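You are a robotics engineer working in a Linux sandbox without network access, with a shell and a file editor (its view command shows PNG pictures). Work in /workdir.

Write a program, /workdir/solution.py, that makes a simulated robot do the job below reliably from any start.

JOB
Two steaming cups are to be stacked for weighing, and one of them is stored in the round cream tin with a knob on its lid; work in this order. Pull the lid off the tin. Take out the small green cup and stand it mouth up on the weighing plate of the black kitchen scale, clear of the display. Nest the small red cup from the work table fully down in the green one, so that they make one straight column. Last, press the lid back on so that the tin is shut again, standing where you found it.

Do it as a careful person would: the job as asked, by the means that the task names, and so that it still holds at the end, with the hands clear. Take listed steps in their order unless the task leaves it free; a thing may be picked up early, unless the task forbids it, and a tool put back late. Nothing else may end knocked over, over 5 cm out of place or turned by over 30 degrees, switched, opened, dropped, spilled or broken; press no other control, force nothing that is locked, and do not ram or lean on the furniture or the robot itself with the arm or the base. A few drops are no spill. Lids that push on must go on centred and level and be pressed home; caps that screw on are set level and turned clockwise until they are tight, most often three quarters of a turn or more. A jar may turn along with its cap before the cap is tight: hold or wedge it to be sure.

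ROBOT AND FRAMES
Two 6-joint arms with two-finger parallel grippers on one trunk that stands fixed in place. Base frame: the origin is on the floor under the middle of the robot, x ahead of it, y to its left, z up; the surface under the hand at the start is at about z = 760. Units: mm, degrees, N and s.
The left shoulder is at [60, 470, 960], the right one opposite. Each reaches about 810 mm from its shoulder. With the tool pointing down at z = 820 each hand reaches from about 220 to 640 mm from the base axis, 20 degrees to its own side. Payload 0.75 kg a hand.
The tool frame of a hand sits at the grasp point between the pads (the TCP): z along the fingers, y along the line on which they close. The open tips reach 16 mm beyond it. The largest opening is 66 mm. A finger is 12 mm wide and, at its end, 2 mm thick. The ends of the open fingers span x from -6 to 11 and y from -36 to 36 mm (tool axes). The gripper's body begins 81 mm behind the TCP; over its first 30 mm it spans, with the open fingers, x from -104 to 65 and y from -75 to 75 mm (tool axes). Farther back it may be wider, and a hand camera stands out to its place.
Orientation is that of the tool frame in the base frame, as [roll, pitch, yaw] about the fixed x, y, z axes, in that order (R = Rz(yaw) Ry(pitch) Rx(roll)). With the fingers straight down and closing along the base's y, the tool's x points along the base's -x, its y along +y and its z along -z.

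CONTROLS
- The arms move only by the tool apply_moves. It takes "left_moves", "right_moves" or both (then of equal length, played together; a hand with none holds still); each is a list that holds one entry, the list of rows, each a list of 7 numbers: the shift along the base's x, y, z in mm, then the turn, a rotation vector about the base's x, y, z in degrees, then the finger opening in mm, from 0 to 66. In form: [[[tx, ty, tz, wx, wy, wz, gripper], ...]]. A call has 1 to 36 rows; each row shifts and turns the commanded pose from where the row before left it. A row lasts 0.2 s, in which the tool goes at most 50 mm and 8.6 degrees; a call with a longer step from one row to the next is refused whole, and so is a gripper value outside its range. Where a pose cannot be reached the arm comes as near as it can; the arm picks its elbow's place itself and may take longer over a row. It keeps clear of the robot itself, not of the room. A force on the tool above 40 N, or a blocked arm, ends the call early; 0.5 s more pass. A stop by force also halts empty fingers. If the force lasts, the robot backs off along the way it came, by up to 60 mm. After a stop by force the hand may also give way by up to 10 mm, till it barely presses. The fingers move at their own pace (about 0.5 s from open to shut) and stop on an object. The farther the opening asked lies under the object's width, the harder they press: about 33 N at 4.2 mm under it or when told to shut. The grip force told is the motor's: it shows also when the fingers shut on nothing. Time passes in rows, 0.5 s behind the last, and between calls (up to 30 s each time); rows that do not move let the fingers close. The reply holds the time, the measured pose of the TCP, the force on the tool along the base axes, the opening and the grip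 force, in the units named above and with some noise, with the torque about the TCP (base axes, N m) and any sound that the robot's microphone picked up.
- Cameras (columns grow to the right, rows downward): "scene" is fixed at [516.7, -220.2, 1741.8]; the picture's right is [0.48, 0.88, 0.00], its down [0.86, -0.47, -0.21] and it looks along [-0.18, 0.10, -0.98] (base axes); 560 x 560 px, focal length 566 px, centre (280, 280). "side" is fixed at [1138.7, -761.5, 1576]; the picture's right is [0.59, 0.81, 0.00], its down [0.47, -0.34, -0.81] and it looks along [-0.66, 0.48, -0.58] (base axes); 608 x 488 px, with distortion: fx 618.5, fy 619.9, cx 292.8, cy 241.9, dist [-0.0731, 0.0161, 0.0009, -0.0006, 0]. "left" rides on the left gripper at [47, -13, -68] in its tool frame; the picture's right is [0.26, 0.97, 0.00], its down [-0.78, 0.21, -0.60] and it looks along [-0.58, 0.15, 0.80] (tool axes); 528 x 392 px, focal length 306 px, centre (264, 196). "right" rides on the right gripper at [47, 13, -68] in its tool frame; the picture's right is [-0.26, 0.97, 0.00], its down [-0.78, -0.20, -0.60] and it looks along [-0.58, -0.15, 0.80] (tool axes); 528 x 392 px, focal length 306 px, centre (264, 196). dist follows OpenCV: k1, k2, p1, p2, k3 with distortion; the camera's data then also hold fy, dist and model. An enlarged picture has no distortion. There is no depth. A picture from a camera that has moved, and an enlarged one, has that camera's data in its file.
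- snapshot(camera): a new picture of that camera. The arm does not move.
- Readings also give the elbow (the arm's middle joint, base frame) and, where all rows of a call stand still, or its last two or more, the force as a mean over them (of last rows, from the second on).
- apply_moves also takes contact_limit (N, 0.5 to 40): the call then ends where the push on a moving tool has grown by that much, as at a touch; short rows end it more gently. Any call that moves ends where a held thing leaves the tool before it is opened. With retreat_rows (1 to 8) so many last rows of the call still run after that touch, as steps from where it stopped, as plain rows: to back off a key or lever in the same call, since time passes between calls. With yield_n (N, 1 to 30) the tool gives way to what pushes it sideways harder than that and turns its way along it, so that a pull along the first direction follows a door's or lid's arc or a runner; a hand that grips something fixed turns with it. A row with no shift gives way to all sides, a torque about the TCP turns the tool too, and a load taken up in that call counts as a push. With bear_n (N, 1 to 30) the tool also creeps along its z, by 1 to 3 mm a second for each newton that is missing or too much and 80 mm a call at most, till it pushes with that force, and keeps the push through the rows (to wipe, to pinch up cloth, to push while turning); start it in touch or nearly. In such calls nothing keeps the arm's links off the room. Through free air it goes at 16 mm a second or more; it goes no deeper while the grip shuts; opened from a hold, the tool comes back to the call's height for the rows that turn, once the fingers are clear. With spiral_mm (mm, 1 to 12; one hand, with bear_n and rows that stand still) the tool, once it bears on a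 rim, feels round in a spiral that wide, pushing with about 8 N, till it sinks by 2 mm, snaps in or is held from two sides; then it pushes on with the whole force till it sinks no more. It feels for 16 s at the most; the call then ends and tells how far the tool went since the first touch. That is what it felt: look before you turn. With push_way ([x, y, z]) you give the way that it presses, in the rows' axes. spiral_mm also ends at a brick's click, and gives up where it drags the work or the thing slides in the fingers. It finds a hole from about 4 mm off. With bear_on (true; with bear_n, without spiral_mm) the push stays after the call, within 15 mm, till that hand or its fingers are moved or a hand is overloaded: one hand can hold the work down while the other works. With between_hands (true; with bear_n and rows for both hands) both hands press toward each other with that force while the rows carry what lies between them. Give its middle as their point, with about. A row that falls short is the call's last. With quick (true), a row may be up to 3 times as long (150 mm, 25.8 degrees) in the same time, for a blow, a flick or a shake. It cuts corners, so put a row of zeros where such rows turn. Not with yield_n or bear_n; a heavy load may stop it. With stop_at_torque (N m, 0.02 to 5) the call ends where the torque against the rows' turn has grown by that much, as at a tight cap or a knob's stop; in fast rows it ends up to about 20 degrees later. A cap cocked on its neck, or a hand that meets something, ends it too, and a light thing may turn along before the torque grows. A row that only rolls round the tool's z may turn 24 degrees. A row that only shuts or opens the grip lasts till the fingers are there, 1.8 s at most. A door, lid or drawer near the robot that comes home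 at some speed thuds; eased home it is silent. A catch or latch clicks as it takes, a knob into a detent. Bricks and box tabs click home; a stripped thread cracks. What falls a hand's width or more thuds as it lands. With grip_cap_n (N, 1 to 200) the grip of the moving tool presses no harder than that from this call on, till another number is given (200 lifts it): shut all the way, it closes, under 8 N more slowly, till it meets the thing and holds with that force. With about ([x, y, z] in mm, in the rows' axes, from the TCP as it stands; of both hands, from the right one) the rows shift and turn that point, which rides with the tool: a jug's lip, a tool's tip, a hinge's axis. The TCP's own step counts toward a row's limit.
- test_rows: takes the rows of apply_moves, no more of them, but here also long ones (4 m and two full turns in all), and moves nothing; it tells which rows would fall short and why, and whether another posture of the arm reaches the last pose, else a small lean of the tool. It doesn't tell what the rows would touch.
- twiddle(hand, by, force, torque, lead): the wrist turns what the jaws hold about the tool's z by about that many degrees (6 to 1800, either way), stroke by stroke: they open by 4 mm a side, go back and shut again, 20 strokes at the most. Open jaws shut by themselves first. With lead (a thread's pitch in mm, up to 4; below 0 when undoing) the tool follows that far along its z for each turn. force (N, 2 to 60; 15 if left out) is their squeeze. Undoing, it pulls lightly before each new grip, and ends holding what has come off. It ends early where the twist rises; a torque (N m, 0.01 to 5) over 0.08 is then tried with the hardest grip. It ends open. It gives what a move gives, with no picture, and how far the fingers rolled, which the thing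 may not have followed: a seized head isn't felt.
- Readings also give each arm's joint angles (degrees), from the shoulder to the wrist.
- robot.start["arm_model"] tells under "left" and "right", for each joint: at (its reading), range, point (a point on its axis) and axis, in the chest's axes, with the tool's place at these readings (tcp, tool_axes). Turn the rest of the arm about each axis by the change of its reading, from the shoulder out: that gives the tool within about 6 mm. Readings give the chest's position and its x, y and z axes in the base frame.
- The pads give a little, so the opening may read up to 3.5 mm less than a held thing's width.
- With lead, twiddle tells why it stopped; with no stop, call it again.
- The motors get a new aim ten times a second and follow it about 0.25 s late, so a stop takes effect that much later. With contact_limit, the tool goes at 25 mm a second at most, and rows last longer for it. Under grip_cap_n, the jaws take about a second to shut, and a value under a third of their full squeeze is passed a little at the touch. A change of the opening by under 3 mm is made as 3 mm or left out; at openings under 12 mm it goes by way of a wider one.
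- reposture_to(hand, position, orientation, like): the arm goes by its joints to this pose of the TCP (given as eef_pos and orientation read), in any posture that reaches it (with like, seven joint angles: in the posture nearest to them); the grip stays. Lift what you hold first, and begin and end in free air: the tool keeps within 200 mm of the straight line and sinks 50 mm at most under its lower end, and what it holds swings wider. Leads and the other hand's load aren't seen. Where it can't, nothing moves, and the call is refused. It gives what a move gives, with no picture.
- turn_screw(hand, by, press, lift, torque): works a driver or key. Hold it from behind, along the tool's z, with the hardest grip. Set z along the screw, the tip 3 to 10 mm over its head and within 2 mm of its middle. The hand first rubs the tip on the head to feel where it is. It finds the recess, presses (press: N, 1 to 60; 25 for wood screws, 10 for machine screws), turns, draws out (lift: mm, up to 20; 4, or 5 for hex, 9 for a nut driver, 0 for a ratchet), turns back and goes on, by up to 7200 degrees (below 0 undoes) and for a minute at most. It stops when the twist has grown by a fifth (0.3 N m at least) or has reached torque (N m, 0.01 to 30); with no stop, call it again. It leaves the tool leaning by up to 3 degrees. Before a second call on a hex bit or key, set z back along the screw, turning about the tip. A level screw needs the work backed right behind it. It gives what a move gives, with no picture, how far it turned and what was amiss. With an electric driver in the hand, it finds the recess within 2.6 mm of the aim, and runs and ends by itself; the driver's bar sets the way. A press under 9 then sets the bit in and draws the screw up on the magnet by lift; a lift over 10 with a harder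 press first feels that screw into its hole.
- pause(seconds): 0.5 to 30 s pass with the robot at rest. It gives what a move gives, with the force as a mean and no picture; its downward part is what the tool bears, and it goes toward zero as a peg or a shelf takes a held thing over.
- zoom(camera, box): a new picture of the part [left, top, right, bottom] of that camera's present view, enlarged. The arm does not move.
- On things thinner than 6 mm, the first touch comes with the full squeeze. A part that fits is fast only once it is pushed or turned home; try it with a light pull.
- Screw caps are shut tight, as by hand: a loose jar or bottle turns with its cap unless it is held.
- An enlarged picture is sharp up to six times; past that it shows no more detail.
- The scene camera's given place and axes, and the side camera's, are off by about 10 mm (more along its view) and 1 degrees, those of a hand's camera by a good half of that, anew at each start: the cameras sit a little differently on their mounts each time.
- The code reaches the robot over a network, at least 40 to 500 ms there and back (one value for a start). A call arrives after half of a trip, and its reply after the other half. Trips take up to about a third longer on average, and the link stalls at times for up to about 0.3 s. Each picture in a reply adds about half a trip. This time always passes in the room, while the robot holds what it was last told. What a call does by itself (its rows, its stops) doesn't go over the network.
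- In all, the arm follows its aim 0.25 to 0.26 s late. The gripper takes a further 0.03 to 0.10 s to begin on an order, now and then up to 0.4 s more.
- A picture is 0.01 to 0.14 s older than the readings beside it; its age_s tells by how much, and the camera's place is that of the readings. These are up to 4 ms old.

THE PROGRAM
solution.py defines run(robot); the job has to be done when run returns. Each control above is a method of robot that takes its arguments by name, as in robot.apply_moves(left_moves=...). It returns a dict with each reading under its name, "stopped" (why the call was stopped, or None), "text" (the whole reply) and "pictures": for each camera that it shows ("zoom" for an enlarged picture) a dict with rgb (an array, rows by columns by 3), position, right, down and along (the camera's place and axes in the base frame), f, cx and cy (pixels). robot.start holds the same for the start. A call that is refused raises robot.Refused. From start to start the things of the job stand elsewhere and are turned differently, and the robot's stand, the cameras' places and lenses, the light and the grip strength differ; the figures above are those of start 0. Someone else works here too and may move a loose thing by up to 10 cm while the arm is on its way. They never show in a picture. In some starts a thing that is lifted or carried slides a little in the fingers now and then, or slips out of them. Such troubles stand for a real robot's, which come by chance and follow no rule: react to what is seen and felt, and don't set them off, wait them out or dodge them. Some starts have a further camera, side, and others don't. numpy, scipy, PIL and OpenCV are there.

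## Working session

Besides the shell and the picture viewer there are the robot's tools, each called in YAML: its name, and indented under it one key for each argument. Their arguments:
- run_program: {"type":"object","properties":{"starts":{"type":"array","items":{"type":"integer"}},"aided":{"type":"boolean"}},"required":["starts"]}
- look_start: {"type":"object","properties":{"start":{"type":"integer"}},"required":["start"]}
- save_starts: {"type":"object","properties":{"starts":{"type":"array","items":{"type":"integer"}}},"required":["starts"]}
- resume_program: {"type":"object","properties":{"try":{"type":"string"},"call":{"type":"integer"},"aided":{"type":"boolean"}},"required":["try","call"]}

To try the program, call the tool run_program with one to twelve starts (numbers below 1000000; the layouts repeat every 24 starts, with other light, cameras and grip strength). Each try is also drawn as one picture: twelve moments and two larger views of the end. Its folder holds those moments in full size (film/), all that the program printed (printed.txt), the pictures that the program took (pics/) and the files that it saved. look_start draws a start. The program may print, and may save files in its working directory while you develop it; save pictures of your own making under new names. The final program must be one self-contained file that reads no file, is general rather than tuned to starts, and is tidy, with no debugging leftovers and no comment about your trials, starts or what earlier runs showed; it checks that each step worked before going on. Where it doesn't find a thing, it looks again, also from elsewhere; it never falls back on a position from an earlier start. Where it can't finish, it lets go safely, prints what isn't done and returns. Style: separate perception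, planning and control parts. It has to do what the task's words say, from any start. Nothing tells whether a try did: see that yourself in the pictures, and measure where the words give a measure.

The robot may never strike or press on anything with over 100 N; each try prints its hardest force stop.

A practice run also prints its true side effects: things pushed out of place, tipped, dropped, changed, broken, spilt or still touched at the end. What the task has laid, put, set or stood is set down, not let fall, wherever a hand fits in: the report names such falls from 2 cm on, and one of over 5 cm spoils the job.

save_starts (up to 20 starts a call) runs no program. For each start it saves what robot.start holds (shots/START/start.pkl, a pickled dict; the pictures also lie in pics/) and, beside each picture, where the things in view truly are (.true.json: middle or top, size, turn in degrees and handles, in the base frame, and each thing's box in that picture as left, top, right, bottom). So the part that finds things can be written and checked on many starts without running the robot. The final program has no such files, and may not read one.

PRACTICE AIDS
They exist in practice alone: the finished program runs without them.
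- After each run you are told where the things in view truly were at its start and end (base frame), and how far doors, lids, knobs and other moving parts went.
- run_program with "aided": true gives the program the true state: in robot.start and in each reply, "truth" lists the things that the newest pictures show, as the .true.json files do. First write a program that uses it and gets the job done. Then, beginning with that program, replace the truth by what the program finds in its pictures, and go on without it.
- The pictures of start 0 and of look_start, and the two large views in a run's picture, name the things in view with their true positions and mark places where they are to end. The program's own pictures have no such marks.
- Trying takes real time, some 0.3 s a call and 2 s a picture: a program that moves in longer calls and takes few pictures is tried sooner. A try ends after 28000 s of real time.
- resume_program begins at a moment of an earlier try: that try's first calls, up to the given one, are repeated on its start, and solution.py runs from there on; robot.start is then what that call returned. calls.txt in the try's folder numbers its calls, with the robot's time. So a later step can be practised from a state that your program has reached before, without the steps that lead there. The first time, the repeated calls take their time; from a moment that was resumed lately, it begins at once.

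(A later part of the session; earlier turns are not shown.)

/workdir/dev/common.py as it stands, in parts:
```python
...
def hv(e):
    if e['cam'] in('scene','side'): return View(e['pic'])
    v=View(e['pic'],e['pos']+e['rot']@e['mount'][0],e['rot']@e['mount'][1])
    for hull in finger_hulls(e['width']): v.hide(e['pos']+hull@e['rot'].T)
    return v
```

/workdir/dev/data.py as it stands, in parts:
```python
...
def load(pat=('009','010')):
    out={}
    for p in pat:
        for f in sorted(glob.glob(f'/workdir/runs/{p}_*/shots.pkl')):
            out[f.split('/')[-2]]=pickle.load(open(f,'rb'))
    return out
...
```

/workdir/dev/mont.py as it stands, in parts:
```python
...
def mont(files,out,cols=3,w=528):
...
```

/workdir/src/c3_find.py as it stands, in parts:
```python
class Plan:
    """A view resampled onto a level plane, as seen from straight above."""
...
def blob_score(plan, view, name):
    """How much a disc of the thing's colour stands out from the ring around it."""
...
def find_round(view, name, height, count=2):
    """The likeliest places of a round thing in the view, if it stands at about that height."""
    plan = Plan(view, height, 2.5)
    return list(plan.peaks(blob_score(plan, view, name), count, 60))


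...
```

```bash
cd /workdir; cat src/f_job.py
```

```text
class Job:
    """The four steps. Each call of a step looks whether its result holds, and acts if it does not."""

    STEPS = {"open_tin": "pull the lid off the tin",
             "place_green": "stand the green cup on the weighing plate",
             "nest_red": "nest the red cup in the green one",
             "shut_tin": "press the lid back on the tin"}
    LOOKOUTS = [(x, y) for x in (330, 500) for y in (-420, -170, 80, 330)]
    CLEARANCE = 20.0
    ROUNDS, SEARCHES = 40, 4

    def __init__(self, robot):
        self.robot = robot
        self.hands = [Hand(robot, "right"), Hand(robot, "left")]
        self.cameras = [camera for camera in ("scene", "side") if camera in robot.start["pictures"]]
        self.places, self.rests, self.bad_spots = {}, {}, []
        self.plate = self.tin_found = None
        self.done = set()

    # -- finding things

    def nearest_hand(self, place):
        return min(self.hands, key=lambda hand: apart(place, hand.kin.shoulder))

    def look_at(self, hand, place, distance=150.0):
        """Points an empty hand's camera at a place, with the other hand out of the way."""
        for other in self.hands:
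            if other is not hand:
                other.stand_aside()
        short = place - 0.3 * distance * hand.kin.heading(place)[:, 0]
        hand.travel(*least_lean(hand.kin, short, distance))
        hand.calibrate()

    def views(self):
        """Views of the table: from the fixed cameras, then from the hands at place after place."""
        for camera in self.cameras:
            for hand in self.hands:
                hand.stand_aside()
            yield View(self.robot.snapshot(camera=camera)["pictures"][camera])
        for x, y in self.LOOKOUTS:
            hand = self.nearest_hand([x, y, 0])
            self.look_at(hand, np.array([x, y, TABLE]), 300)
            hand.look()
            yield hand.view()

    def guesses(self, name):
        if name in self.places:
            yield self.places[name]
        for view in self.views():
            for height in HEIGHTS[name]:
                yield from (place for place in find_round(view, name, height, 1) if in_workspace(place))

    def locate(self, name, hand_for):
        """Finds a thing with the camera of the hand that hand_for names for its place."""
        for place in self.guesses(name):
            for _ in range(2):
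                hand = hand_for(place)
                self.look_at(hand, place)
                fit = hand.find(name, place)
                if fit is None or hand is hand_for(fit.centre) and apart(fit.centre, place) < 50:
                    break
                place = fit.centre
            if fit:
                self.places[name] = fit.centre
                return hand, fit
        raise Missing(f"{NAMES[name]} is not to be found")

    def locate_tin(self, hand, guess):
        """Measures the open tin's mouth from close by."""
        self.look_at(hand, guess, 70)
        mouth = hand.find("tin", guess)
        if mouth is None:
            raise Setback("the tin is not where it was seen")
        self.places["tin"] = mouth.centre
        return mouth.centre

    def survey_plate(self, name, cup):
        """Reckons the middle of the weighing plate from a measured cup, in a view that shows both."""
        for view in self.views():
            scale = find_scale(view)
            if scale:
                seen = [place for place in find_round(view, name, cup[2]) if apart(place, cup) < 55]
                self.plate = scale.plate + ((cup - seen[0]) * FLAT if seen else 0)
                return
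        raise Missing("the scale is not to be found")

    def clear_of_things(self, name, spots):
        """Whether the thing could stand at the spots, as far as is known."""
        taken = [(place, RADII[other] + 35) for other, place in self.others(name).items()]
        taken += [(place, 60) for place in self.bad_spots]
        return np.all([apart(spots, place) > RADII[name] + room for place, room in taken], 0)

    def find_spot(self, hand, name, near, suits):
        """A bare place on the table that suits, as near to a point as may be, for a thing to stand on."""
        radius = RADII[name] + 15
        landmarks = [*self.places.values()] + [self.plate] * (self.plate is not None)
        for shift in ([0, 0, 0], [110, 0, 0], [-80, 0, 0], [0, -150, 0], [0, 150, 0]):
            self.look_at(hand, at_height(near, TABLE) + shift, 300)
            hand.look()
            spots, room = free_spots(hand.view(), radius, landmarks)
            spots = spots[np.argsort(apart(spots, near) - 2 * np.minimum(room, radius + 25))] + SIZES[name] * UP
            for spot in spots[self.clear_of_things(name, spots)]:
                if suits(spot):
                    return spot
        raise Missing("there is no free place on the table")

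    def lid_spot(self, hand):
        """The lid's place on the table, beside the tin on the hand's own side."""
        def suits(spot):
            return hand.kin.strain(spot + 110 * UP, hand.kin.facing(spot)) < 0.7

        spot = self.rests.get("lid")
        if spot is None or not (suits(spot) and self.clear_of_things("lid", spot)):
            near = self.places["tin"] + [0, np.sign(hand.kin.shoulder[1]) * 150, 0]
            self.rests["lid"] = self.find_spot(hand, "lid", near, suits)
        return self.rests["lid"]

    def cup_spot(self, hand, name):
        """A place where one hand can stand a cup for the other to take."""
        def suits(spot):
            return all(apart(spot, each.kin.shoulder) < (STANDING_REACH if each is hand else TAKING_REACH)
                       for each in self.hands)
        return self.find_spot(hand, name, np.array([self.places[name][0] - 170, 0, 0]), suits)

    # -- handling things

    def holder(self, name):
        """The hand that holds the thing, if any; whatever else is held is set down."""
        for hand in self.hands:
            if hand.load and hand.load.name != name:
                self.set_down(hand)
        return next((hand for hand in self.hands if hand.load), None)

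    def others(self, name):
        return {other: place for other, place in self.places.items() if other != name}

    def take_lid(self, hand, lid, refuge):
        rotation = plan_knob_hold(hand.kin, lid, self.others("lid"))

        def above(height):
            return lambda fit: (fit.centre - rotation @ [FINGERTIP[0], 0, height], rotation)

        hand.move(*above(90)(lid))
        lid = hand.home_in("lid", lid, above(40), 4)
        hand.grip(45)
        lid = hand.home_in("lid", lid, above(6))
        hand.relax()
        hand.grip(0)
        hand.load = Load("lid", *hand.in_tool(lid), refuge)
        hand.move(hand.position + 30 * UP, hand.rotation, step=6)
        hand.inspect_load()

    def take_cup(self, hand, name, target, refuge):
        """Pinches a cup so that it can be stood on the target."""
        cup = self.locate(name, lambda _: hand)[1]
        if cup.tilt > LYING:
            raise Setback(f"{NAMES[name]} has fallen over")
        mouth = hand.measure("tin", Fit(at_height(cup.centre, TABLE + TIN_HEIGHT)), 35)
        if mouth:
            self.locate_tin(hand, mouth.centre)
            cup = hand.measure(name, cup, 12) or cup
        pinch = plan_pinch(hand.kin, cup, self.others(name), target)[1]
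        nested = name == "red" and apart(cup.centre, self.places["green"]) < 25
        depth = NEST_STEP - 4 if nested else PINCH_DEPTH[name]
        hand.travel(*pinch.pose(cup, 0, 70))
        hand.grip(pinch.OPENING)
        cup = hand.home_in(name, cup, lambda fit: pinch.pose(fit, 0, 9))
        hand.move(*pinch.pose(cup, 1), step=4)
        hand.move(*pinch.pose(cup, depth), step=4)
        hand.relax()
        hand.grip(0, PINCH_FORCE)
        if not nested or name not in self.rests:
            self.rests[name] = cup.centre
        hand.load = Load(name, *pinch.held(depth), self.rests[name] if refuge is None else refuge)
        hand.move(hand.position + 30 * UP, hand.rotation, step=8)
        hand.inspect_load()

    def fetch_cup(self, name, cup, target, leeway):
        """Takes up a cup that is to go to the target, or to within leeway of it, and returns the hand.
        Where no hand can do both, the cup is stood where both reach it instead."""
        others = self.others(name)
        for short in range(0, leeway + 1, 5):
            stands = [target + short * unit((hand.kin.shoulder - target) * FLAT) for hand in self.hands]
            costs = [plan_pinch(hand.kin, cup, others, stand)[0] for hand, stand in zip(self.hands, stands)]
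            if min(costs) < 1:
                hand, stand = self.hands[np.argmin(costs)], stands[np.argmin(costs)]
                self.take_cup(hand, name, stand, stand if name == "green" else None)
                return hand
        hand = min(self.hands, key=lambda hand: plan_pinch(hand.kin, cup, others)[0])
        spot = self.cup_spot(hand, name)
        self.take_cup(hand, name, spot, spot)
        self.set_down(hand)
        return None

    def standing_cup(self, name):
        """Finds a cup; one that has fallen over is first set on its foot again."""
        for _ in range(4):
            hand, cup = self.locate(name, self.nearest_hand)
            if cup.tilt < LYING:
                return cup
            if cup.tilt < MOUTH_DOWN:
                self.tip_upright(hand, name, cup)
            else:
                self.turn_over(hand, name, cup)
        raise Setback(f"{NAMES[name]} does not stand up")

    def tip_upright(self, hand, name, cup):
        """Tips a cup that lies on its side onto its foot."""
        rotation, before, after = plan_tipping(hand.kin, cup, self.others(name))
        back = -55 * rotation[:, 2]
        hand.move(before + back, rotation)
        hand.grip(0, PINCH_FORCE)
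        hand.settle(before + back / 2, rotation, step=10)
        hand.move(before, rotation, step=6)
        hand.move(after, rotation, step=4)
        hand.move(after + back, rotation, step=10)
        hand.grip(OPEN)

    def turn_over(self, hand, name, cup):
        """Lays a cup that is mouth down on its side."""
        grip, lay = plan_turn_over(hand.kin, cup, self.others(name))

        def across(back):
            return lambda fit: (fit.centre + 17 * UP - grip @ [FINGERTIP[0], 0, 8 + back], grip)

        hand.travel(*across(90)(cup))
        cup = hand.home_in(name, cup, across(35), 2)
        hand.settle(*across(0)(cup), step=8)
        hand.relax()
        hand.grip(0, PINCH_FORCE)
        offset, axis = hand.in_tool(cup)
        hand.move(hand.position + 70 * UP, grip, step=10)
        hand.move(hand.position, lay)
        low = cup.centre + (CUP_RADIUS + 6) * UP
        hand.settle(low - lay @ offset, lay, step=8)
        hand.release()

    def stance(self, hand, centre):
        """The best tool rotation with which to hold the load upright at a place."""
        poses = [hand.pose_for(centre, hand.kin.facing(centre, spin=spin)) for spin in SPINS]
        return min(poses, key=lambda pose: standing_cost(hand.kin, pose, self.others(hand.load.name), centre))[1]

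    def carry(self, hand, centre, rotation):
        """Brings the load to a place in the air, no higher than the things on the way call for."""
        name = hand.load.name
        way = np.linspace(hand.load_pose()[0], centre, 40)
        ground = np.full(len(way), TABLE + SCALE_HEIGHT)
        for other, place in self.others(name).items():
            ground = np.maximum(ground, place[2] * (apart(way, place) < RADII[name] + RADII[other] + 25))
        ground = self.CLEARANCE + np.minimum(np.maximum.accumulate(ground), np.maximum.accumulate(ground[::-1])[::-1])
        rise = ground[0] - hand.load_points()[:, 2].min()
        if rise > 4:
            hand.move(hand.position + rise * UP, hand.rotation, step=15)
        steps = np.diff(ground)
        for at in [*(np.flatnonzero(steps > 0) + 1), *np.flatnonzero(steps < 0)]:
            hand.move(*hand.pose_for(at_height(way[at], ground[at] + SIZES[name]), rotation), step=22)
        hand.move(*hand.pose_for(at_height(centre, max(ground[-1] + SIZES[name], centre[2])), rotation), step=22)
        hand.inspect_load()

    def set_down(self, hand):
        name, centre = hand.load.name, hand.load.refuge
        rotation = self.stance(hand, centre)
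        self.carry(hand, centre + 25 * UP, rotation)
        hand.move(*hand.pose_for(centre + 25 * UP, rotation), step=15)
        if not hand.touch_down(*hand.pose_for(centre, rotation), 12, 28):
            self.bad_spots.append(centre)
            hand.load.refuge = self.places["tin"] + (LID_HEIGHT - LID_OVERLAP) * UP if name == "lid" else self.places[name]
            raise Setback(f"there is nothing to stand {NAMES[name]} on")
        self.places[name] = hand.load_pose()[0]
        hand.release()

    def lower_into_green(self, hand):
        """Nests the held red cup in the green one, measured anew on the way. Tells whether it sits right."""
        green = self.places["green"]
        rotation = self.stance(hand, green + NEST_STEP * UP)

        def over(place, height):
            return hand.pose_for(place + height * UP, rotation)

        lookout = hand.vantage("green", green, over(green, 49), 0.55)
        self.carry(hand, lookout[0] + lookout[1] @ hand.load.offset, rotation)
        fit = hand.measure("green", Fit(green), 22)
        if fit is None or apart(fit.centre, self.plate) > OFF_CENTRE + 12:
            self.done.discard("place_green")
            raise Setback("the green cup is not where it was stood")
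        green = hand.home_in("green", fit, lambda fit: hand.vantage(
            "green", fit.centre, over(fit.centre, 44), 0.4), 5).centre
        self.places["green"] = green
        hand.move(*over(green, 38), step=12)
        hand.inspect_load()
        hand.settle(*over(green, 24), step=8)
        if not hand.touch_down(*over(green, NEST_STEP), 4, 10):
            raise Setback("the red cup has missed the green one")
        hand.release()
        hand.look()
        red = fit_shape(hand.view(), "red", Fit(green + NEST_STEP * UP), 12, 10, 8)
        self.places["red"] = red.centre
        print("NEST", red.centre - green, "%.1f" % red.tilt)
        return red.agree > 0.5 and red.tilt < 4 and apart(red.centre, green) < 12 and abs(red.centre[2] - green[2] - NEST_STEP) < 6

    def seat_lid(self, hand):
        """Hooks the tilted lid over the tin's near wall, draws it up to that wall, which
        centres the two on each other, then levels it and presses it home."""
        tin = self.places["tin"]
        heading, rotation = hand.kin.heading(tin), hand.kin.facing(tin)

        def lid_at(tilt, shift, height):
            leaning = heading @ turn([0, -tilt, 0])
            hook = tin + heading @ [shift - TIN_RADIUS, 0, height]
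            return hand.pose_for(hook + leaning @ [TIN_RADIUS, 0, LID_HEIGHT], rotation, leaning[:, 2])

        self.carry(hand, tin + heading @ [-15, 0, LID_HEIGHT + 25], rotation)
        hand.settle(*lid_at(12, -9, 8), step=12)
        hand.move(*lid_at(12, -9, -6), step=5)
        hand.move(*lid_at(12, 4, -6), step=4, learn=False)
        hand.follow([lid_at(tilt, 4, -6) for tilt in (10, 8, 6, 4, 2, 0)], learn=False)
        if not hand.touch_down(*lid_at(0, 3, -LID_OVERLAP), 3, 9):
            raise Setback("the lid has missed the tin")
        hand.press_home()
        if hand.snapped and apart(tin, self.tin_found) > TIN_LEEWAY:
            hand.relax()
            hand.move(hand.position + (self.tin_found - tin) * FLAT, hand.rotation, step=5, learn=False)
            hand.press_home()
        self.places["lid"] = hand.load_pose()[0]
        hand.release()

    # -- the steps

    def open_tin(self):
        hand = self.holder("lid")
        if hand is None:
            hand, lid = self.locate("lid", self.nearest_hand)
            if lies_on_table(lid):
                return True
            self.note_tin(lid)
            spot = self.lid_spot(hand)
            lid = self.locate("lid", lambda _: hand)[1]
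            self.note_tin(lid)
            self.take_lid(hand, lid, spot)
        self.set_down(hand)
        return False

    def note_tin(self, lid):
        """The shut tin, with the green cup in it, stands under its lid."""
        if "tin" not in self.places or lid.tilt < 2:
            self.places["tin"] = self.tin_found = lid.centre - UP * (LID_HEIGHT - LID_OVERLAP)
            self.places["green"] = at_height(lid.centre, TABLE + CUP_HEIGHT)

    def place_green(self):
        hand = self.holder("green")
        if hand is None:
            cup = self.standing_cup("green")
            self.survey_plate("green", cup.centre)
            if apart(cup.centre, self.plate) < OFF_CENTRE and cup.tilt < 6:
                return True
            hand = self.fetch_cup("green", cup, self.plate + CUP_HEIGHT * UP, 15)
        if hand:
            self.set_down(hand)
        return False

    def nest_red(self):
        hand = self.holder("red")
        if hand is None:
            hand = self.fetch_cup("red", self.standing_cup("red"), self.places["green"] + NEST_STEP * UP, 0)
        return hand is not None and self.lower_into_green(hand)

    def shut_tin(self):
        hand = self.holder("lid")
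        if hand is None:
            hand, lid = self.locate("lid", self.nearest_hand)
            shut = self.places["tin"] + UP * (LID_HEIGHT - LID_OVERLAP)
            print("SHUT", lid.centre - shut, "%.1f" % lid.tilt)
            if hand.snapped and abs(lid.centre[2] - shut[2]) < 3.5 and lid.tilt < 2.5:
                return True
            if not lies_on_table(lid):
                spot = self.lid_spot(hand)
                self.take_lid(hand, self.locate("lid", lambda _: hand)[1], spot)
                self.set_down(hand)
                return False
            hand, tin = self.locate("tin", self.nearest_hand)
            self.locate_tin(hand, tin.centre)
            spot = self.lid_spot(hand)
            self.take_lid(hand, self.locate("lid", lambda _: hand)[1], spot)
        self.seat_lid(hand)
        return False

    def recover(self):
        """Backs off after a setback, keeping hold of whatever is still held."""
        for hand in self.hands:
            hand.skew_spread = hand.UNKNOWN_SKEW
            with suppress(Setback):
                if hand.opening != OPEN:
                    hand.move(hand.position + 15 * UP, hand.rotation, step=8)
            if hand.load and hand.width < LEAST_WIDTH[hand.load.name]:
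                self.places[hand.load.name] = at_height(hand.load_pose()[0], TABLE + SIZES[hand.load.name])
                hand.load = None
            with suppress(Setback):
                if hand.load:
                    hand.inspect_load()
                elif hand.opening != OPEN:
                    hand.release()

    def pending(self):
        return [step for step in self.STEPS if step not in self.done]

    def work(self):
        """Takes the steps in their order, and returns those that are left undone."""
        searches_in_vain = 0
        for _ in range(self.ROUNDS):
            if not self.pending() or searches_in_vain == self.SEARCHES:
                break
            step = self.pending()[0]
            try:
                if getattr(self, step)():
                    self.done.add(step)
            except Setback as setback:
                print("Setback:", setback)
                searches_in_vain += isinstance(setback, Missing)
                self.recover()
        self.finish()
        return [self.STEPS[step] for step in self.pending()]

    def finish(self):
        """Sets down what is still held and takes the hands clear."""
        for _ in range(3):
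            try:
                self.holder(None)
                for hand in self.hands:
                    hand.stand_aside()
                return
            except Setback:
                self.recover()


def run(robot):
    undone = Job(robot).work()
    print("Not done: " + "; ".join(undone) if undone else "The job is done.")
```

```bash
cd /workdir; cat dev/common.py dev/dbg.py dev/mk.sh dev/sumr.py; ls runs/034_start51 runs/034_start51/pics | head -60
```

```text
import sys,time; sys.path.insert(0,'/workdir/dev')
import glob as _g
exec(''.join(open(f).read() for f in sorted(_g.glob('/workdir/src/[a-c]*.py'))))
from data import *; from mont import mont
np.set_printoptions(precision=1,suppress=True,linewidth=200)
def draw(v,name,f,txt=''):
    im=v.rgb[:,:,::-1].copy(); im[v.hidden]//=2; im[v.hidden]+=np.uint8([60,0,0]); R=tilt_to(f.axis)
    for p in SHAPES[name]:
        for q in v.project(f.centre+p.outline(v,f.centre,R)@R.T): cv2.circle(im,tuple(np.rint(q.clip(-999,2999)).astype(int)),1,(0,255,255),-1)
    cv2.putText(im,f'{txt} {f.seen:.2f} {f.agree:.2f}',(4,380),0,0.6,(0,255,255),2)
    return im
def mounts(k,S):
    M={}
    for side in ('right','left'):
        ss=[s for s in S if s['side']==side and s['cam']==side and s['width']>65][:3]
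        M[side]=Mount(ss[0]['pic'],ss[0]['pos'],ss[0]['rot'])
        for s in ss[:2]: M[side].add(s['pic'],s['width'])
        if not M[side].measured: print(k,side,'NOT MEASURED')
    return M
def hv(e):
    if e['cam'] in('scene','side'): return View(e['pic'])
    v=View(e['pic'],e['pos']+e['rot']@e['mount'][0],e['rot']@e['mount'][1])
    for hull in finger_hulls(e['width']): v.hide(e['pos']+hull@e['rot'].T)
    return v

import pickle as _pk, traceback as _tb, time as _time
np.set_printoptions(precision=1, suppress=True, linewidth=200)
_LOG=[]; _MV=[]; _T={'truth':None,'clock':0,'tag':'','n':0}
def _tr(names=('steaming cup','lid','sample tin','kitchen scale')):
    if not _T['truth']: return ''
    return ' '.join('%s%s%s'%(t['name'][-3:],np.array(t['centre']).astype(int).tolist(),('/%d'%t['tilt'] if t.get('tilt') else '')) for t in _T['truth'] if t['name'] in names).replace(', ',',')
class _Robot:
    def __init__(s,r): s.r=r; s.start=r.start
    def apply_moves(s,**k):
        o=s.r.apply_moves(**k); _T['clock']=o['clock']; _T['n']+=1
        if o['stopped']: print('  !!',_T['n'],o['stopped'][:90])
        sd='left' if 'left_moves' in k else 'right'; _MV.append((_T['n'],_T['tag'],sd,o[sd+'_eef_pos'],o[sd+'_orientation'],o[sd+'_contact_force'],o[sd+'_width'],o['stopped'],o['text'] if o['stopped'] or 'sound' in o['text'].lower() or 'hear' in o['text'].lower() else None))
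        if 'heard' in o['text']: print('  heard',_T['n'],o['text'].partition('heard')[2])
        return o
    def snapshot(s,**k):
        o=s.r.snapshot(**k); _T['truth']=o.get('truth'); _T['n']+=1
        if k['camera'] in('scene','side'): _LOG.append(dict(n=_T['n'],tag=_T['tag'],cam=k['camera'],pic=o['pictures'][k['camera']],truth=_T['truth']))
        return o
    def __getattr__(s,n): return getattr(s.r,n)
def _wrap(cls,name,after=None,tag=False):
    f=getattr(cls,name)
    def g(self,*a,**k):
        if tag: old=_T['tag']; _T['tag']=name; print('%s#%d t=%.0f %s'%('' if name in Job.STEPS else ' ',_T['n'],_T['clock'],name),*[x for x in a if isinstance(x,str)],*[x.side for x in a if isinstance(x,Hand)])
        try: r=f(self,*a,**k)
        finally:
            if tag: _T['tag']=old
        if after: after(self,r,*a,**k)
        return r
    setattr(cls,name,g)
def _look(h,r):
    _LOG.append(dict(n=_T['n'],tag=_T['tag'],cam=h.side,pic=h.picture,pos=h.position,rot=h.rotation,width=h.width,mount=(h.mount.position,h.mount.axes,h.mount.measured),load=h.load and (h.load.name,h.load.offset,h.load.axis),truth=_T['truth']))
_wrap(Hand,'look',_look)
_fs=fit_shape
def fit_shape(view,name,guess,*a,**k):
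    f=_fs(view,name,guess,*a,**k)
    if f.agree>0.4: print('     fit #%d'%_T['n'],name,f.centre,'d',f.centre-guess.centre,'ax',np.degrees(f.axis[:2]),'/%.0f'%f.tilt,'%.2f %.2f'%(f.seen,f.agree),'BAD' if f.agree<0.5 else '')
    return f
_fsc=find_scale
def find_scale(view):
    s=_fsc(view)
    print('     scale #%d'%_T['n'],s and (s.plate,'ag %.2f'%s.agree))
    return s
_wrap(Hand,'inspect_load',lambda h,r: print('   load',h.load.offset,np.degrees(np.arcsin(h.load.axis[:2])),'w %.1f'%h.width,_tr()))
_wrap(Arm,'touch_down',lambda h,r,*a: print('   gap %.1f'%(h.position[2]-a[0][2]),r,'F',h.force))
_wrap(Job,'locate',lambda j,r,*a: print('   at',r[1].centre,'/%.1f'%r[1].tilt,r[0].side,'skew',r[0].skew,'' if r[0].mount.measured else 'UNMOUNTED',_tr()),True)
_wrap(Job,'find_spot',lambda j,r,*a: print('   spot',r),True)
for _n in list(Job.STEPS)+['take_lid','take_cup','set_down','seat_lid','locate_tin','recover','tip_upright','turn_over','lower_into_green']:
    if hasattr(Job,_n): _wrap(Job,_n,None,True)
_wrap(Job,'survey_plate',lambda j,r,*a: print('   plate',j.plate,_tr()),True)
_wrap(Arm,'press_home',lambda h,r,*a: print('   pressed',h.force,h.position,h.snapped))
_run=run
def run(robot):
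    import sys,io
    real=sys.stdout; sys.stdout=buf=io.StringIO()
    try: _run(_Robot(robot))
    except Exception: print('CRASH',_tb.format_exc())
    finally:
        sys.stdout=real
        for e in _LOG: e['pic']=dict(e['pic'])
        _pk.dump(_LOG,open('log.pkl','wb')); _pk.dump(_MV,open('mv.pkl','wb')); open('dbg.txt','w').write(buf.getvalue())
    print(' | '.join(l[:90].replace('Setback: ','') for l in dict.fromkeys(buf.getvalue().split('\n')) if l.startswith(('Trying','Setback','CRASH','Not done','The job')))[:400])
# usage: mk.sh [WHAT ROW_LO ROW_HI TILT RAISE LATE SEED]
cd /workdir
if [ -z "$1" ]; then cat src/*.py dev/dbg.py > solution.py; else
(cat src/*.py dev/dbg.py dev/x3.py; echo "WHAT,ROWS,TILT,RAISE,LATE,SEED='$1',($2,$3),${4:-0},${5:-0},${6:-0}==1,${7:-0}") > solution.py; fi
python -c "import solution"
import sys,re,pickle,glob,numpy as np
for d in sorted(glob.glob(f'/workdir/runs/{sys.argv[1]}_start*'),key=lambda d:int(d.split('start')[-1])):
    try: t=open(d+'/dbg.txt').read(); L=pickle.load(open(d+'/log.pkl','rb'))
    except Exception: continue
    cups=[[x for x in e['truth'] if x['name']=='steaming cup'] for e in L if e['truth']]
    cups=[c for c in cups if len(c)==2 and abs(c[0]['centre'][0]-c[1]['centre'][0])<20 and abs(c[0]['centre'][1]-c[1]['centre'][1])<20]
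    c=cups[-1] if cups else []
    print(d.split('/')[-1],[(x['centre'],x['tilt']) for x in c],[l for l in t.split('\n') if l.startswith('NEST')][-1:],[l for l in t.split('\n') if l.startswith('SHUT')][-1:],re.findall(r'gap (\S+)',t),re.findall(r'pressed \[.*?(\S+)\]',t))
runs/034_start51:
calls.txt
dbg.txt
film
film.png
log.pkl
mv.pkl
pics
printed.txt
solution.py

runs/034_start51/pics:
000_left.json
000_left.png
000_right.json
000_right.png
000_scene.json
000_scene.png
000_side.json
000_side.png
004_scene.json
004_scene.png
008_right.json
008_right.png
010_right.json
010_right.png
013_right.json
013_right.png
015_right.json
015_right.png
018_right.json
018_right.png
021_right.json
021_right.png
024_right.json
024_right.png
027_right.json
027_right.png
029_right.json
029_right.png
034_right.json
034_right.png
039_right.json
039_right.png
055_right.json
055_right.png
058_right.json
058_right.png
060_scene.json
060_scene.png
062_right.json
062_right.png
065_right.json
065_right.png
070_right.json
070_right.png
072_right.json
072_right.png
079_right.json
079_right.png
```

```bash
cd /workdir; cat dev/mont.py dev/data.py; cat > dev/t30.py <<'E'
from common import *
import pickle
L=pickle.load(open('/workdir/runs/034_start51/log.pkl','rb'))
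ims=[]
for e in L:
    if 91<e['n']<=112:
        v=hv(e)
        plan=Plan(v,790,2.5); s=blob_score(plan,v,'red')
        at=np.unravel_index(s.argmax(),s.shape)
        print(e['n'],e['cam'],s.max(),plan.points[at],find_round(v,'red',790,1))
        ims.append(v.rgb[:,:,::-1])
mont(ims[:6],3)
E
cd dev; python t30.py
```

```text
import sys, cv2, numpy as np, glob, os
def mont(files,out,cols=3,w=528):
    ims=[]
    for f in files:
        im=cv2.imread(f) if isinstance(f,str) else f
        s=w/im.shape[1]; im=cv2.resize(im,None,fx=s,fy=s,interpolation=cv2.INTER_AREA if s<1 else cv2.INTER_CUBIC)
        if isinstance(f,str): cv2.putText(im,os.path.basename(f)[:-4],(4,16),0,0.5,(0,255,255),1)
        ims.append(im)
    rows=[]
    for i in range(0,len(ims),cols):
        r=ims[i:i+cols]; H=max(x.shape[0] for x in r)
        r=[cv2.copyMakeBorder(x,0,H-x.shape[0],0,w-x.shape[1],0) for x in r]
        while len(r)<cols: r.append(np.zeros_like(r[0]))
        rows.append(np.hstack(r))
    cv2.imwrite(out,np.vstack(rows))
if __name__=='__main__':
    run=glob.glob(f'/workdir/runs/{sys.argv[1]}_*')[0]
    fs=sorted(glob.glob(run+'/pics/*.png'))
    fs=[f for f in fs if not os.path.basename(f).startswith('000')]
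    if len(sys.argv)>2 and sys.argv[2]!='all':
        ids=[int(x) for x in sys.argv[2].split(',')]
        fs=[f for f in fs if int(os.path.basename(f)[:3]) in ids]
    mont(fs,'/workdir/view/m.png',int(sys.argv[3]) if len(sys.argv)>3 else 3,int(sys.argv[4]) if len(sys.argv)>4 else 528)
import pickle,glob,numpy as np
def load(pat=('009','010')):
    out={}
    for p in pat:
        for f in sorted(glob.glob(f'/workdir/runs/{p}_*/shots.pkl')):
            out[f.split('/')[-2]]=pickle.load(open(f,'rb'))
    return out
def true(s,name,green=None):
    r=[t for t in s['truth'] if t['name']==name]
    if name=='steaming cup':
        tin=[t for t in s['truth'] if t['name']=='sample tin'][0]['centre']
        r=[t for t in r if (np.hypot(t['centre'][0]-tin[0],t['centre'][1]-tin[1])<50)==bool(green)]
    return np.array(r[0]['centre']) if r else None
import json
def start_truth(i):
    T={}
    for f in glob.glob(f'/workdir/shots/{int(i)%24}/pics/*.true.json'):
        for t in json.load(open(f))['things']: T[t['name']]=np.array(t.get('centre',t.get('top')))
    return T
def logs(pat):
    return {f.split('/')[-2]:pickle.load(open(f,'rb')) for f in sorted(glob.glob(f'/workdir/runs/{pat}/log.pkl'))}
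92 scene 0.33114228 [ 737.5 -227.5  790. ] [array([ 737.5, -227.5,  790. ])]
93 side 0.29315725 [ 770.  -247.5  790. ] [array([ 770. , -247.5,  790. ])]
95 right 0.094096154 [ 797.5 -237.5  790. ] [array([ 797.5, -237.5,  790. ])]
97 right -0.0 [ 130. -780.  790.] []
100 left 0.30062398 [ 777.5 -247.5  790. ] [array([ 777.5, -247.5,  790. ])]
102 left -0.0 [ 130. -780.  790.] []
105 right 0.31376967 [ 785. -230.  790.] [array([ 785., -230.,  790.])]
107 right 0.29559913 [ 770.  -237.5  790. ] [array([ 770. , -237.5,  790. ])]
110 left 0.30313966 [ 767.5 -247.5  790. ] [array([ 767.5, -247.5,  790. ])]
112 left -0.0 [ 130. -780.  790.] []Traceback (most recent call last):
  File "/workdir/dev/t30.py", line 12, in <module>
    mont(ims[:6],3)
    ~~~~^^^^^^^^^^^
  File "/workdir/dev/mont.py", line 15, in mont
    cv2.imwrite(out,np.vstack(rows))
    ~~~~~~~~~~~^^^^^^^^^^^^^^^^^^^^^
cv2.error: OpenCV(4.12.0) :-1: error: (-5:Bad argument) in function 'imwrite'
> Overload resolution failed:
>  - Expected 'filename' to be a str or path-like object
>  - Expected 'filename' to be a str or path-like object
```

```bash
cd /workdir/dev; sed -i 's#mont(ims\[:6\],3)#mont(ims[:6],"/workdir/view/a.png",3)#' t30.py; python t30.py >/dev/null
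```

```text
(no output)
```

View /workdir/view/a.png

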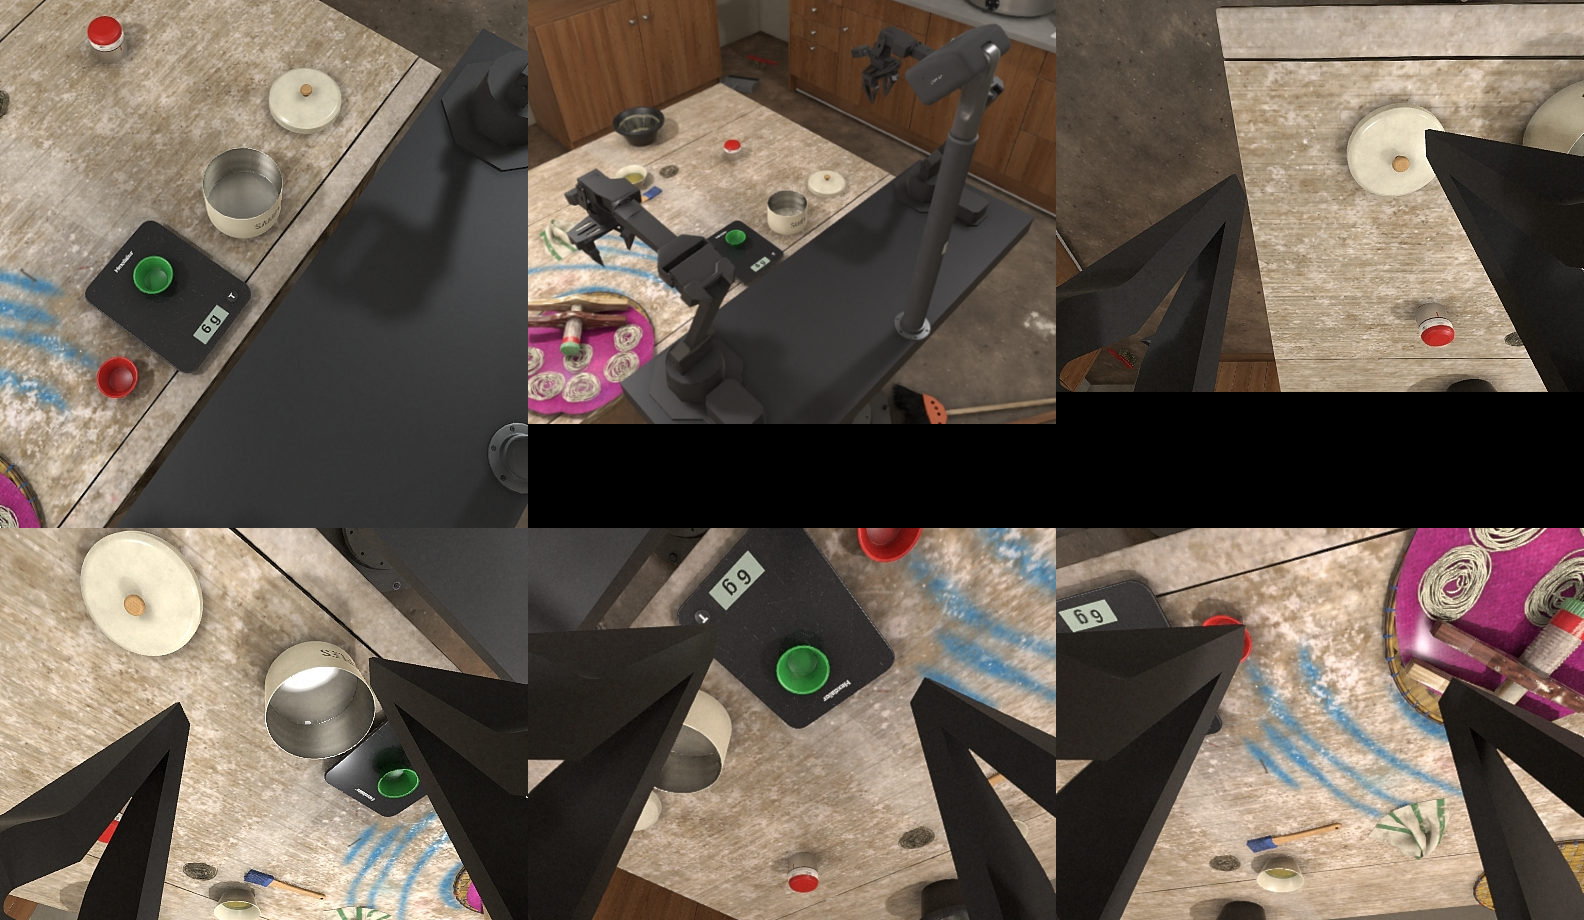

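save_starts:
  starts: [200,201,202,203,204,205,206,207,208,209,210,211,212,213,214,215,216,217,218,219]

```text
shots/200: start.pkl, pics/000_scene.true.json, pics/000_right.true.json, pics/000_left.true.json, pics/000_side.true.json
shots/201: start.pkl, pics/000_scene.true.json, pics/000_right.true.json, pics/000_left.true.json, pics/000_side.true.json
shots/202: start.pkl, pics/000_scene.true.json, pics/000_right.true.json, pics/000_left.true.json, pics/000_side.true.json
shots/203: start.pkl, pics/000_scene.true.json, pics/000_right.true.json, pics/000_left.true.json, pics/000_side.true.json
shots/204: start.pkl, pics/000_scene.true.json, pics/000_right.true.json, pics/000_left.true.json, pics/000_side.true.json
shots/205: start.pkl, pics/000_scene.true.json, pics/000_right.true.json, pics/000_left.true.json, pics/000_side.true.json
shots/206: start.pkl, pics/000_scene.true.json, pics/000_right.true.json, pics/000_left.true.json, pics/000_side.true.json
shots/207: start.pkl, pics/000_scene.true.json, pics/000_right.true.json, pics/000_left.true.json, pics/000_side.true.json
shots/208: start.pkl, pics/000_scene.true.json, pics/000_right.true.json, pics/000_left.true.json, pics/000_side.true.json
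shots/209: start.pkl, pics/000_scene.true.json, pics/000_right.true.json, pics/000_left.true.json, pics/000_side.true.json
shots/210: start.pkl, pics/000_scene.true.json, pics/000_right.true.json, pics/000_left.true.json, pics/000_side.true.json
shots/211: start.pkl, pics/000_scene.true.json, pics/000_right.true.json, pics/000_left.true.json, pics/000_side.true.json
shots/212: start.pkl, pics/000_scene.true.json, pics/000_right.true.json, pics/000_left.true.json, pics/000_side.true.json
shots/213: start.pkl, pics/000_scene.true.json, pics/000_right.true.json, pics/000_left.true.json, pics/000_side.true.json
shots/214: start.pkl, pics/000_scene.true.json, pics/000_right.true.json, pics/000_left.true.json, pics/000_side.true.json
shots/215: start.pkl, pics/000_scene.true.json, pics/000_right.true.json, pics/000_left.true.json, pics/000_side.true.json
shots/216: start.pkl, pics/000_scene.true.json, pics/000_right.true.json, pics/000_left.true.json, pics/000_side.true.json
shots/217: start.pkl, pics/000_scene.true.json, pics/000_right.true.json, pics/000_left.true.json, pics/000_side.true.json
shots/218: start.pkl, pics/000_scene.true.json, pics/000_right.true.json, pics/000_left.true.json, pics/000_side.true.json
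shots/219: start.pkl, pics/000_scene.true.json, pics/000_right.true.json, pics/000_left.true.json, pics/000_side.true.json
```

save_starts:
  starts: [220,221,222,223,224,225,226,227,228,229,230,231,232,233,234,235,236,237,238,239]

```text
shots/220: start.pkl, pics/000_scene.true.json, pics/000_right.true.json, pics/000_left.true.json, pics/000_side.true.json
shots/221: start.pkl, pics/000_scene.true.json, pics/000_right.true.json, pics/000_left.true.json, pics/000_side.true.json
shots/222: start.pkl, pics/000_scene.true.json, pics/000_right.true.json, pics/000_left.true.json, pics/000_side.true.json
shots/223: start.pkl, pics/000_scene.true.json, pics/000_right.true.json, pics/000_left.true.json, pics/000_side.true.json
shots/224: start.pkl, pics/000_scene.true.json, pics/000_right.true.json, pics/000_left.true.json, pics/000_side.true.json
shots/225: start.pkl, pics/000_scene.true.json, pics/000_right.true.json, pics/000_left.true.json, pics/000_side.true.json
shots/226: start.pkl, pics/000_scene.true.json, pics/000_right.true.json, pics/000_left.true.json, pics/000_side.true.json
shots/227: start.pkl, pics/000_scene.true.json, pics/000_right.true.json, pics/000_left.true.json, pics/000_side.true.json
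shots/228: start.pkl, pics/000_scene.true.json, pics/000_right.true.json, pics/000_left.true.json, pics/000_side.true.json
shots/229: start.pkl, pics/000_scene.true.json, pics/000_right.true.json, pics/000_left.true.json, pics/000_side.true.json
shots/230: start.pkl, pics/000_scene.true.json, pics/000_right.true.json, pics/000_left.true.json, pics/000_side.true.json
shots/231: start.pkl, pics/000_scene.true.json, pics/000_right.true.json, pics/000_left.true.json, pics/000_side.true.json
shots/232: start.pkl, pics/000_scene.true.json, pics/000_right.true.json, pics/000_left.true.json, pics/000_side.true.json
shots/233: start.pkl, pics/000_scene.true.json, pics/000_right.true.json, pics/000_left.true.json, pics/000_side.true.json
shots/234: start.pkl, pics/000_scene.true.json, pics/000_right.true.json, pics/000_left.true.json, pics/000_side.true.json
shots/235: start.pkl, pics/000_scene.true.json, pics/000_right.true.json, pics/000_left.true.json, pics/000_side.true.json
shots/236: start.pkl, pics/000_scene.true.json, pics/000_right.true.json, pics/000_left.true.json, pics/000_side.true.json
shots/237: start.pkl, pics/000_scene.true.json, pics/000_right.true.json, pics/000_left.true.json, pics/000_side.true.json
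shots/238: start.pkl, pics/000_scene.true.json, pics/000_right.true.json, pics/000_left.true.json, pics/000_side.true.json
shots/239: start.pkl, pics/000_scene.true.json, pics/000_right.true.json, pics/000_left.true.json, pics/000_side.true.json
```

save_starts:
  starts: [240,241,242,243,244,245,246,247,248,249,250,251,252,253,254,255,256,257,258,259]

```text
shots/240: start.pkl, pics/000_scene.true.json, pics/000_right.true.json, pics/000_left.true.json, pics/000_side.true.json
shots/241: start.pkl, pics/000_scene.true.json, pics/000_right.true.json, pics/000_left.true.json, pics/000_side.true.json
shots/242: start.pkl, pics/000_scene.true.json, pics/000_right.true.json, pics/000_left.true.json, pics/000_side.true.json
shots/243: start.pkl, pics/000_scene.true.json, pics/000_right.true.json, pics/000_left.true.json, pics/000_side.true.json
shots/244: start.pkl, pics/000_scene.true.json, pics/000_right.true.json, pics/000_left.true.json, pics/000_side.true.json
shots/245: start.pkl, pics/000_scene.true.json, pics/000_right.true.json, pics/000_left.true.json, pics/000_side.true.json
shots/246: start.pkl, pics/000_scene.true.json, pics/000_right.true.json, pics/000_left.true.json, pics/000_side.true.json
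shots/247: start.pkl, pics/000_scene.true.json, pics/000_right.true.json, pics/000_left.true.json, pics/000_side.true.json
shots/248: start.pkl, pics/000_scene.true.json, pics/000_right.true.json, pics/000_left.true.json, pics/000_side.true.json
shots/249: start.pkl, pics/000_scene.true.json, pics/000_right.true.json, pics/000_left.true.json, pics/000_side.true.json
shots/250: start.pkl, pics/000_scene.true.json, pics/000_right.true.json, pics/000_left.true.json, pics/000_side.true.json
shots/251: start.pkl, pics/000_scene.true.json, pics/000_right.true.json, pics/000_left.true.json, pics/000_side.true.json
shots/252: start.pkl, pics/000_scene.true.json, pics/000_right.true.json, pics/000_left.true.json, pics/000_side.true.json
shots/253: start.pkl, pics/000_scene.true.json, pics/000_right.true.json, pics/000_left.true.json, pics/000_side.true.json
shots/254: start.pkl, pics/000_scene.true.json, pics/000_right.true.json, pics/000_left.true.json, pics/000_side.true.json
shots/255: start.pkl, pics/000_scene.true.json, pics/000_right.true.json, pics/000_left.true.json, pics/000_side.true.json
shots/256: start.pkl, pics/000_scene.true.json, pics/000_right.true.json, pics/000_left.true.json, pics/000_side.true.json
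shots/257: start.pkl, pics/000_scene.true.json, pics/000_right.true.json, pics/000_left.true.json, pics/000_side.true.json
shots/258: start.pkl, pics/000_scene.true.json, pics/000_right.true.json, pics/000_left.true.json, pics/000_side.true.json
shots/259: start.pkl, pics/000_scene.true.json, pics/000_right.true.json, pics/000_left.true.json, pics/000_side.true.json
```

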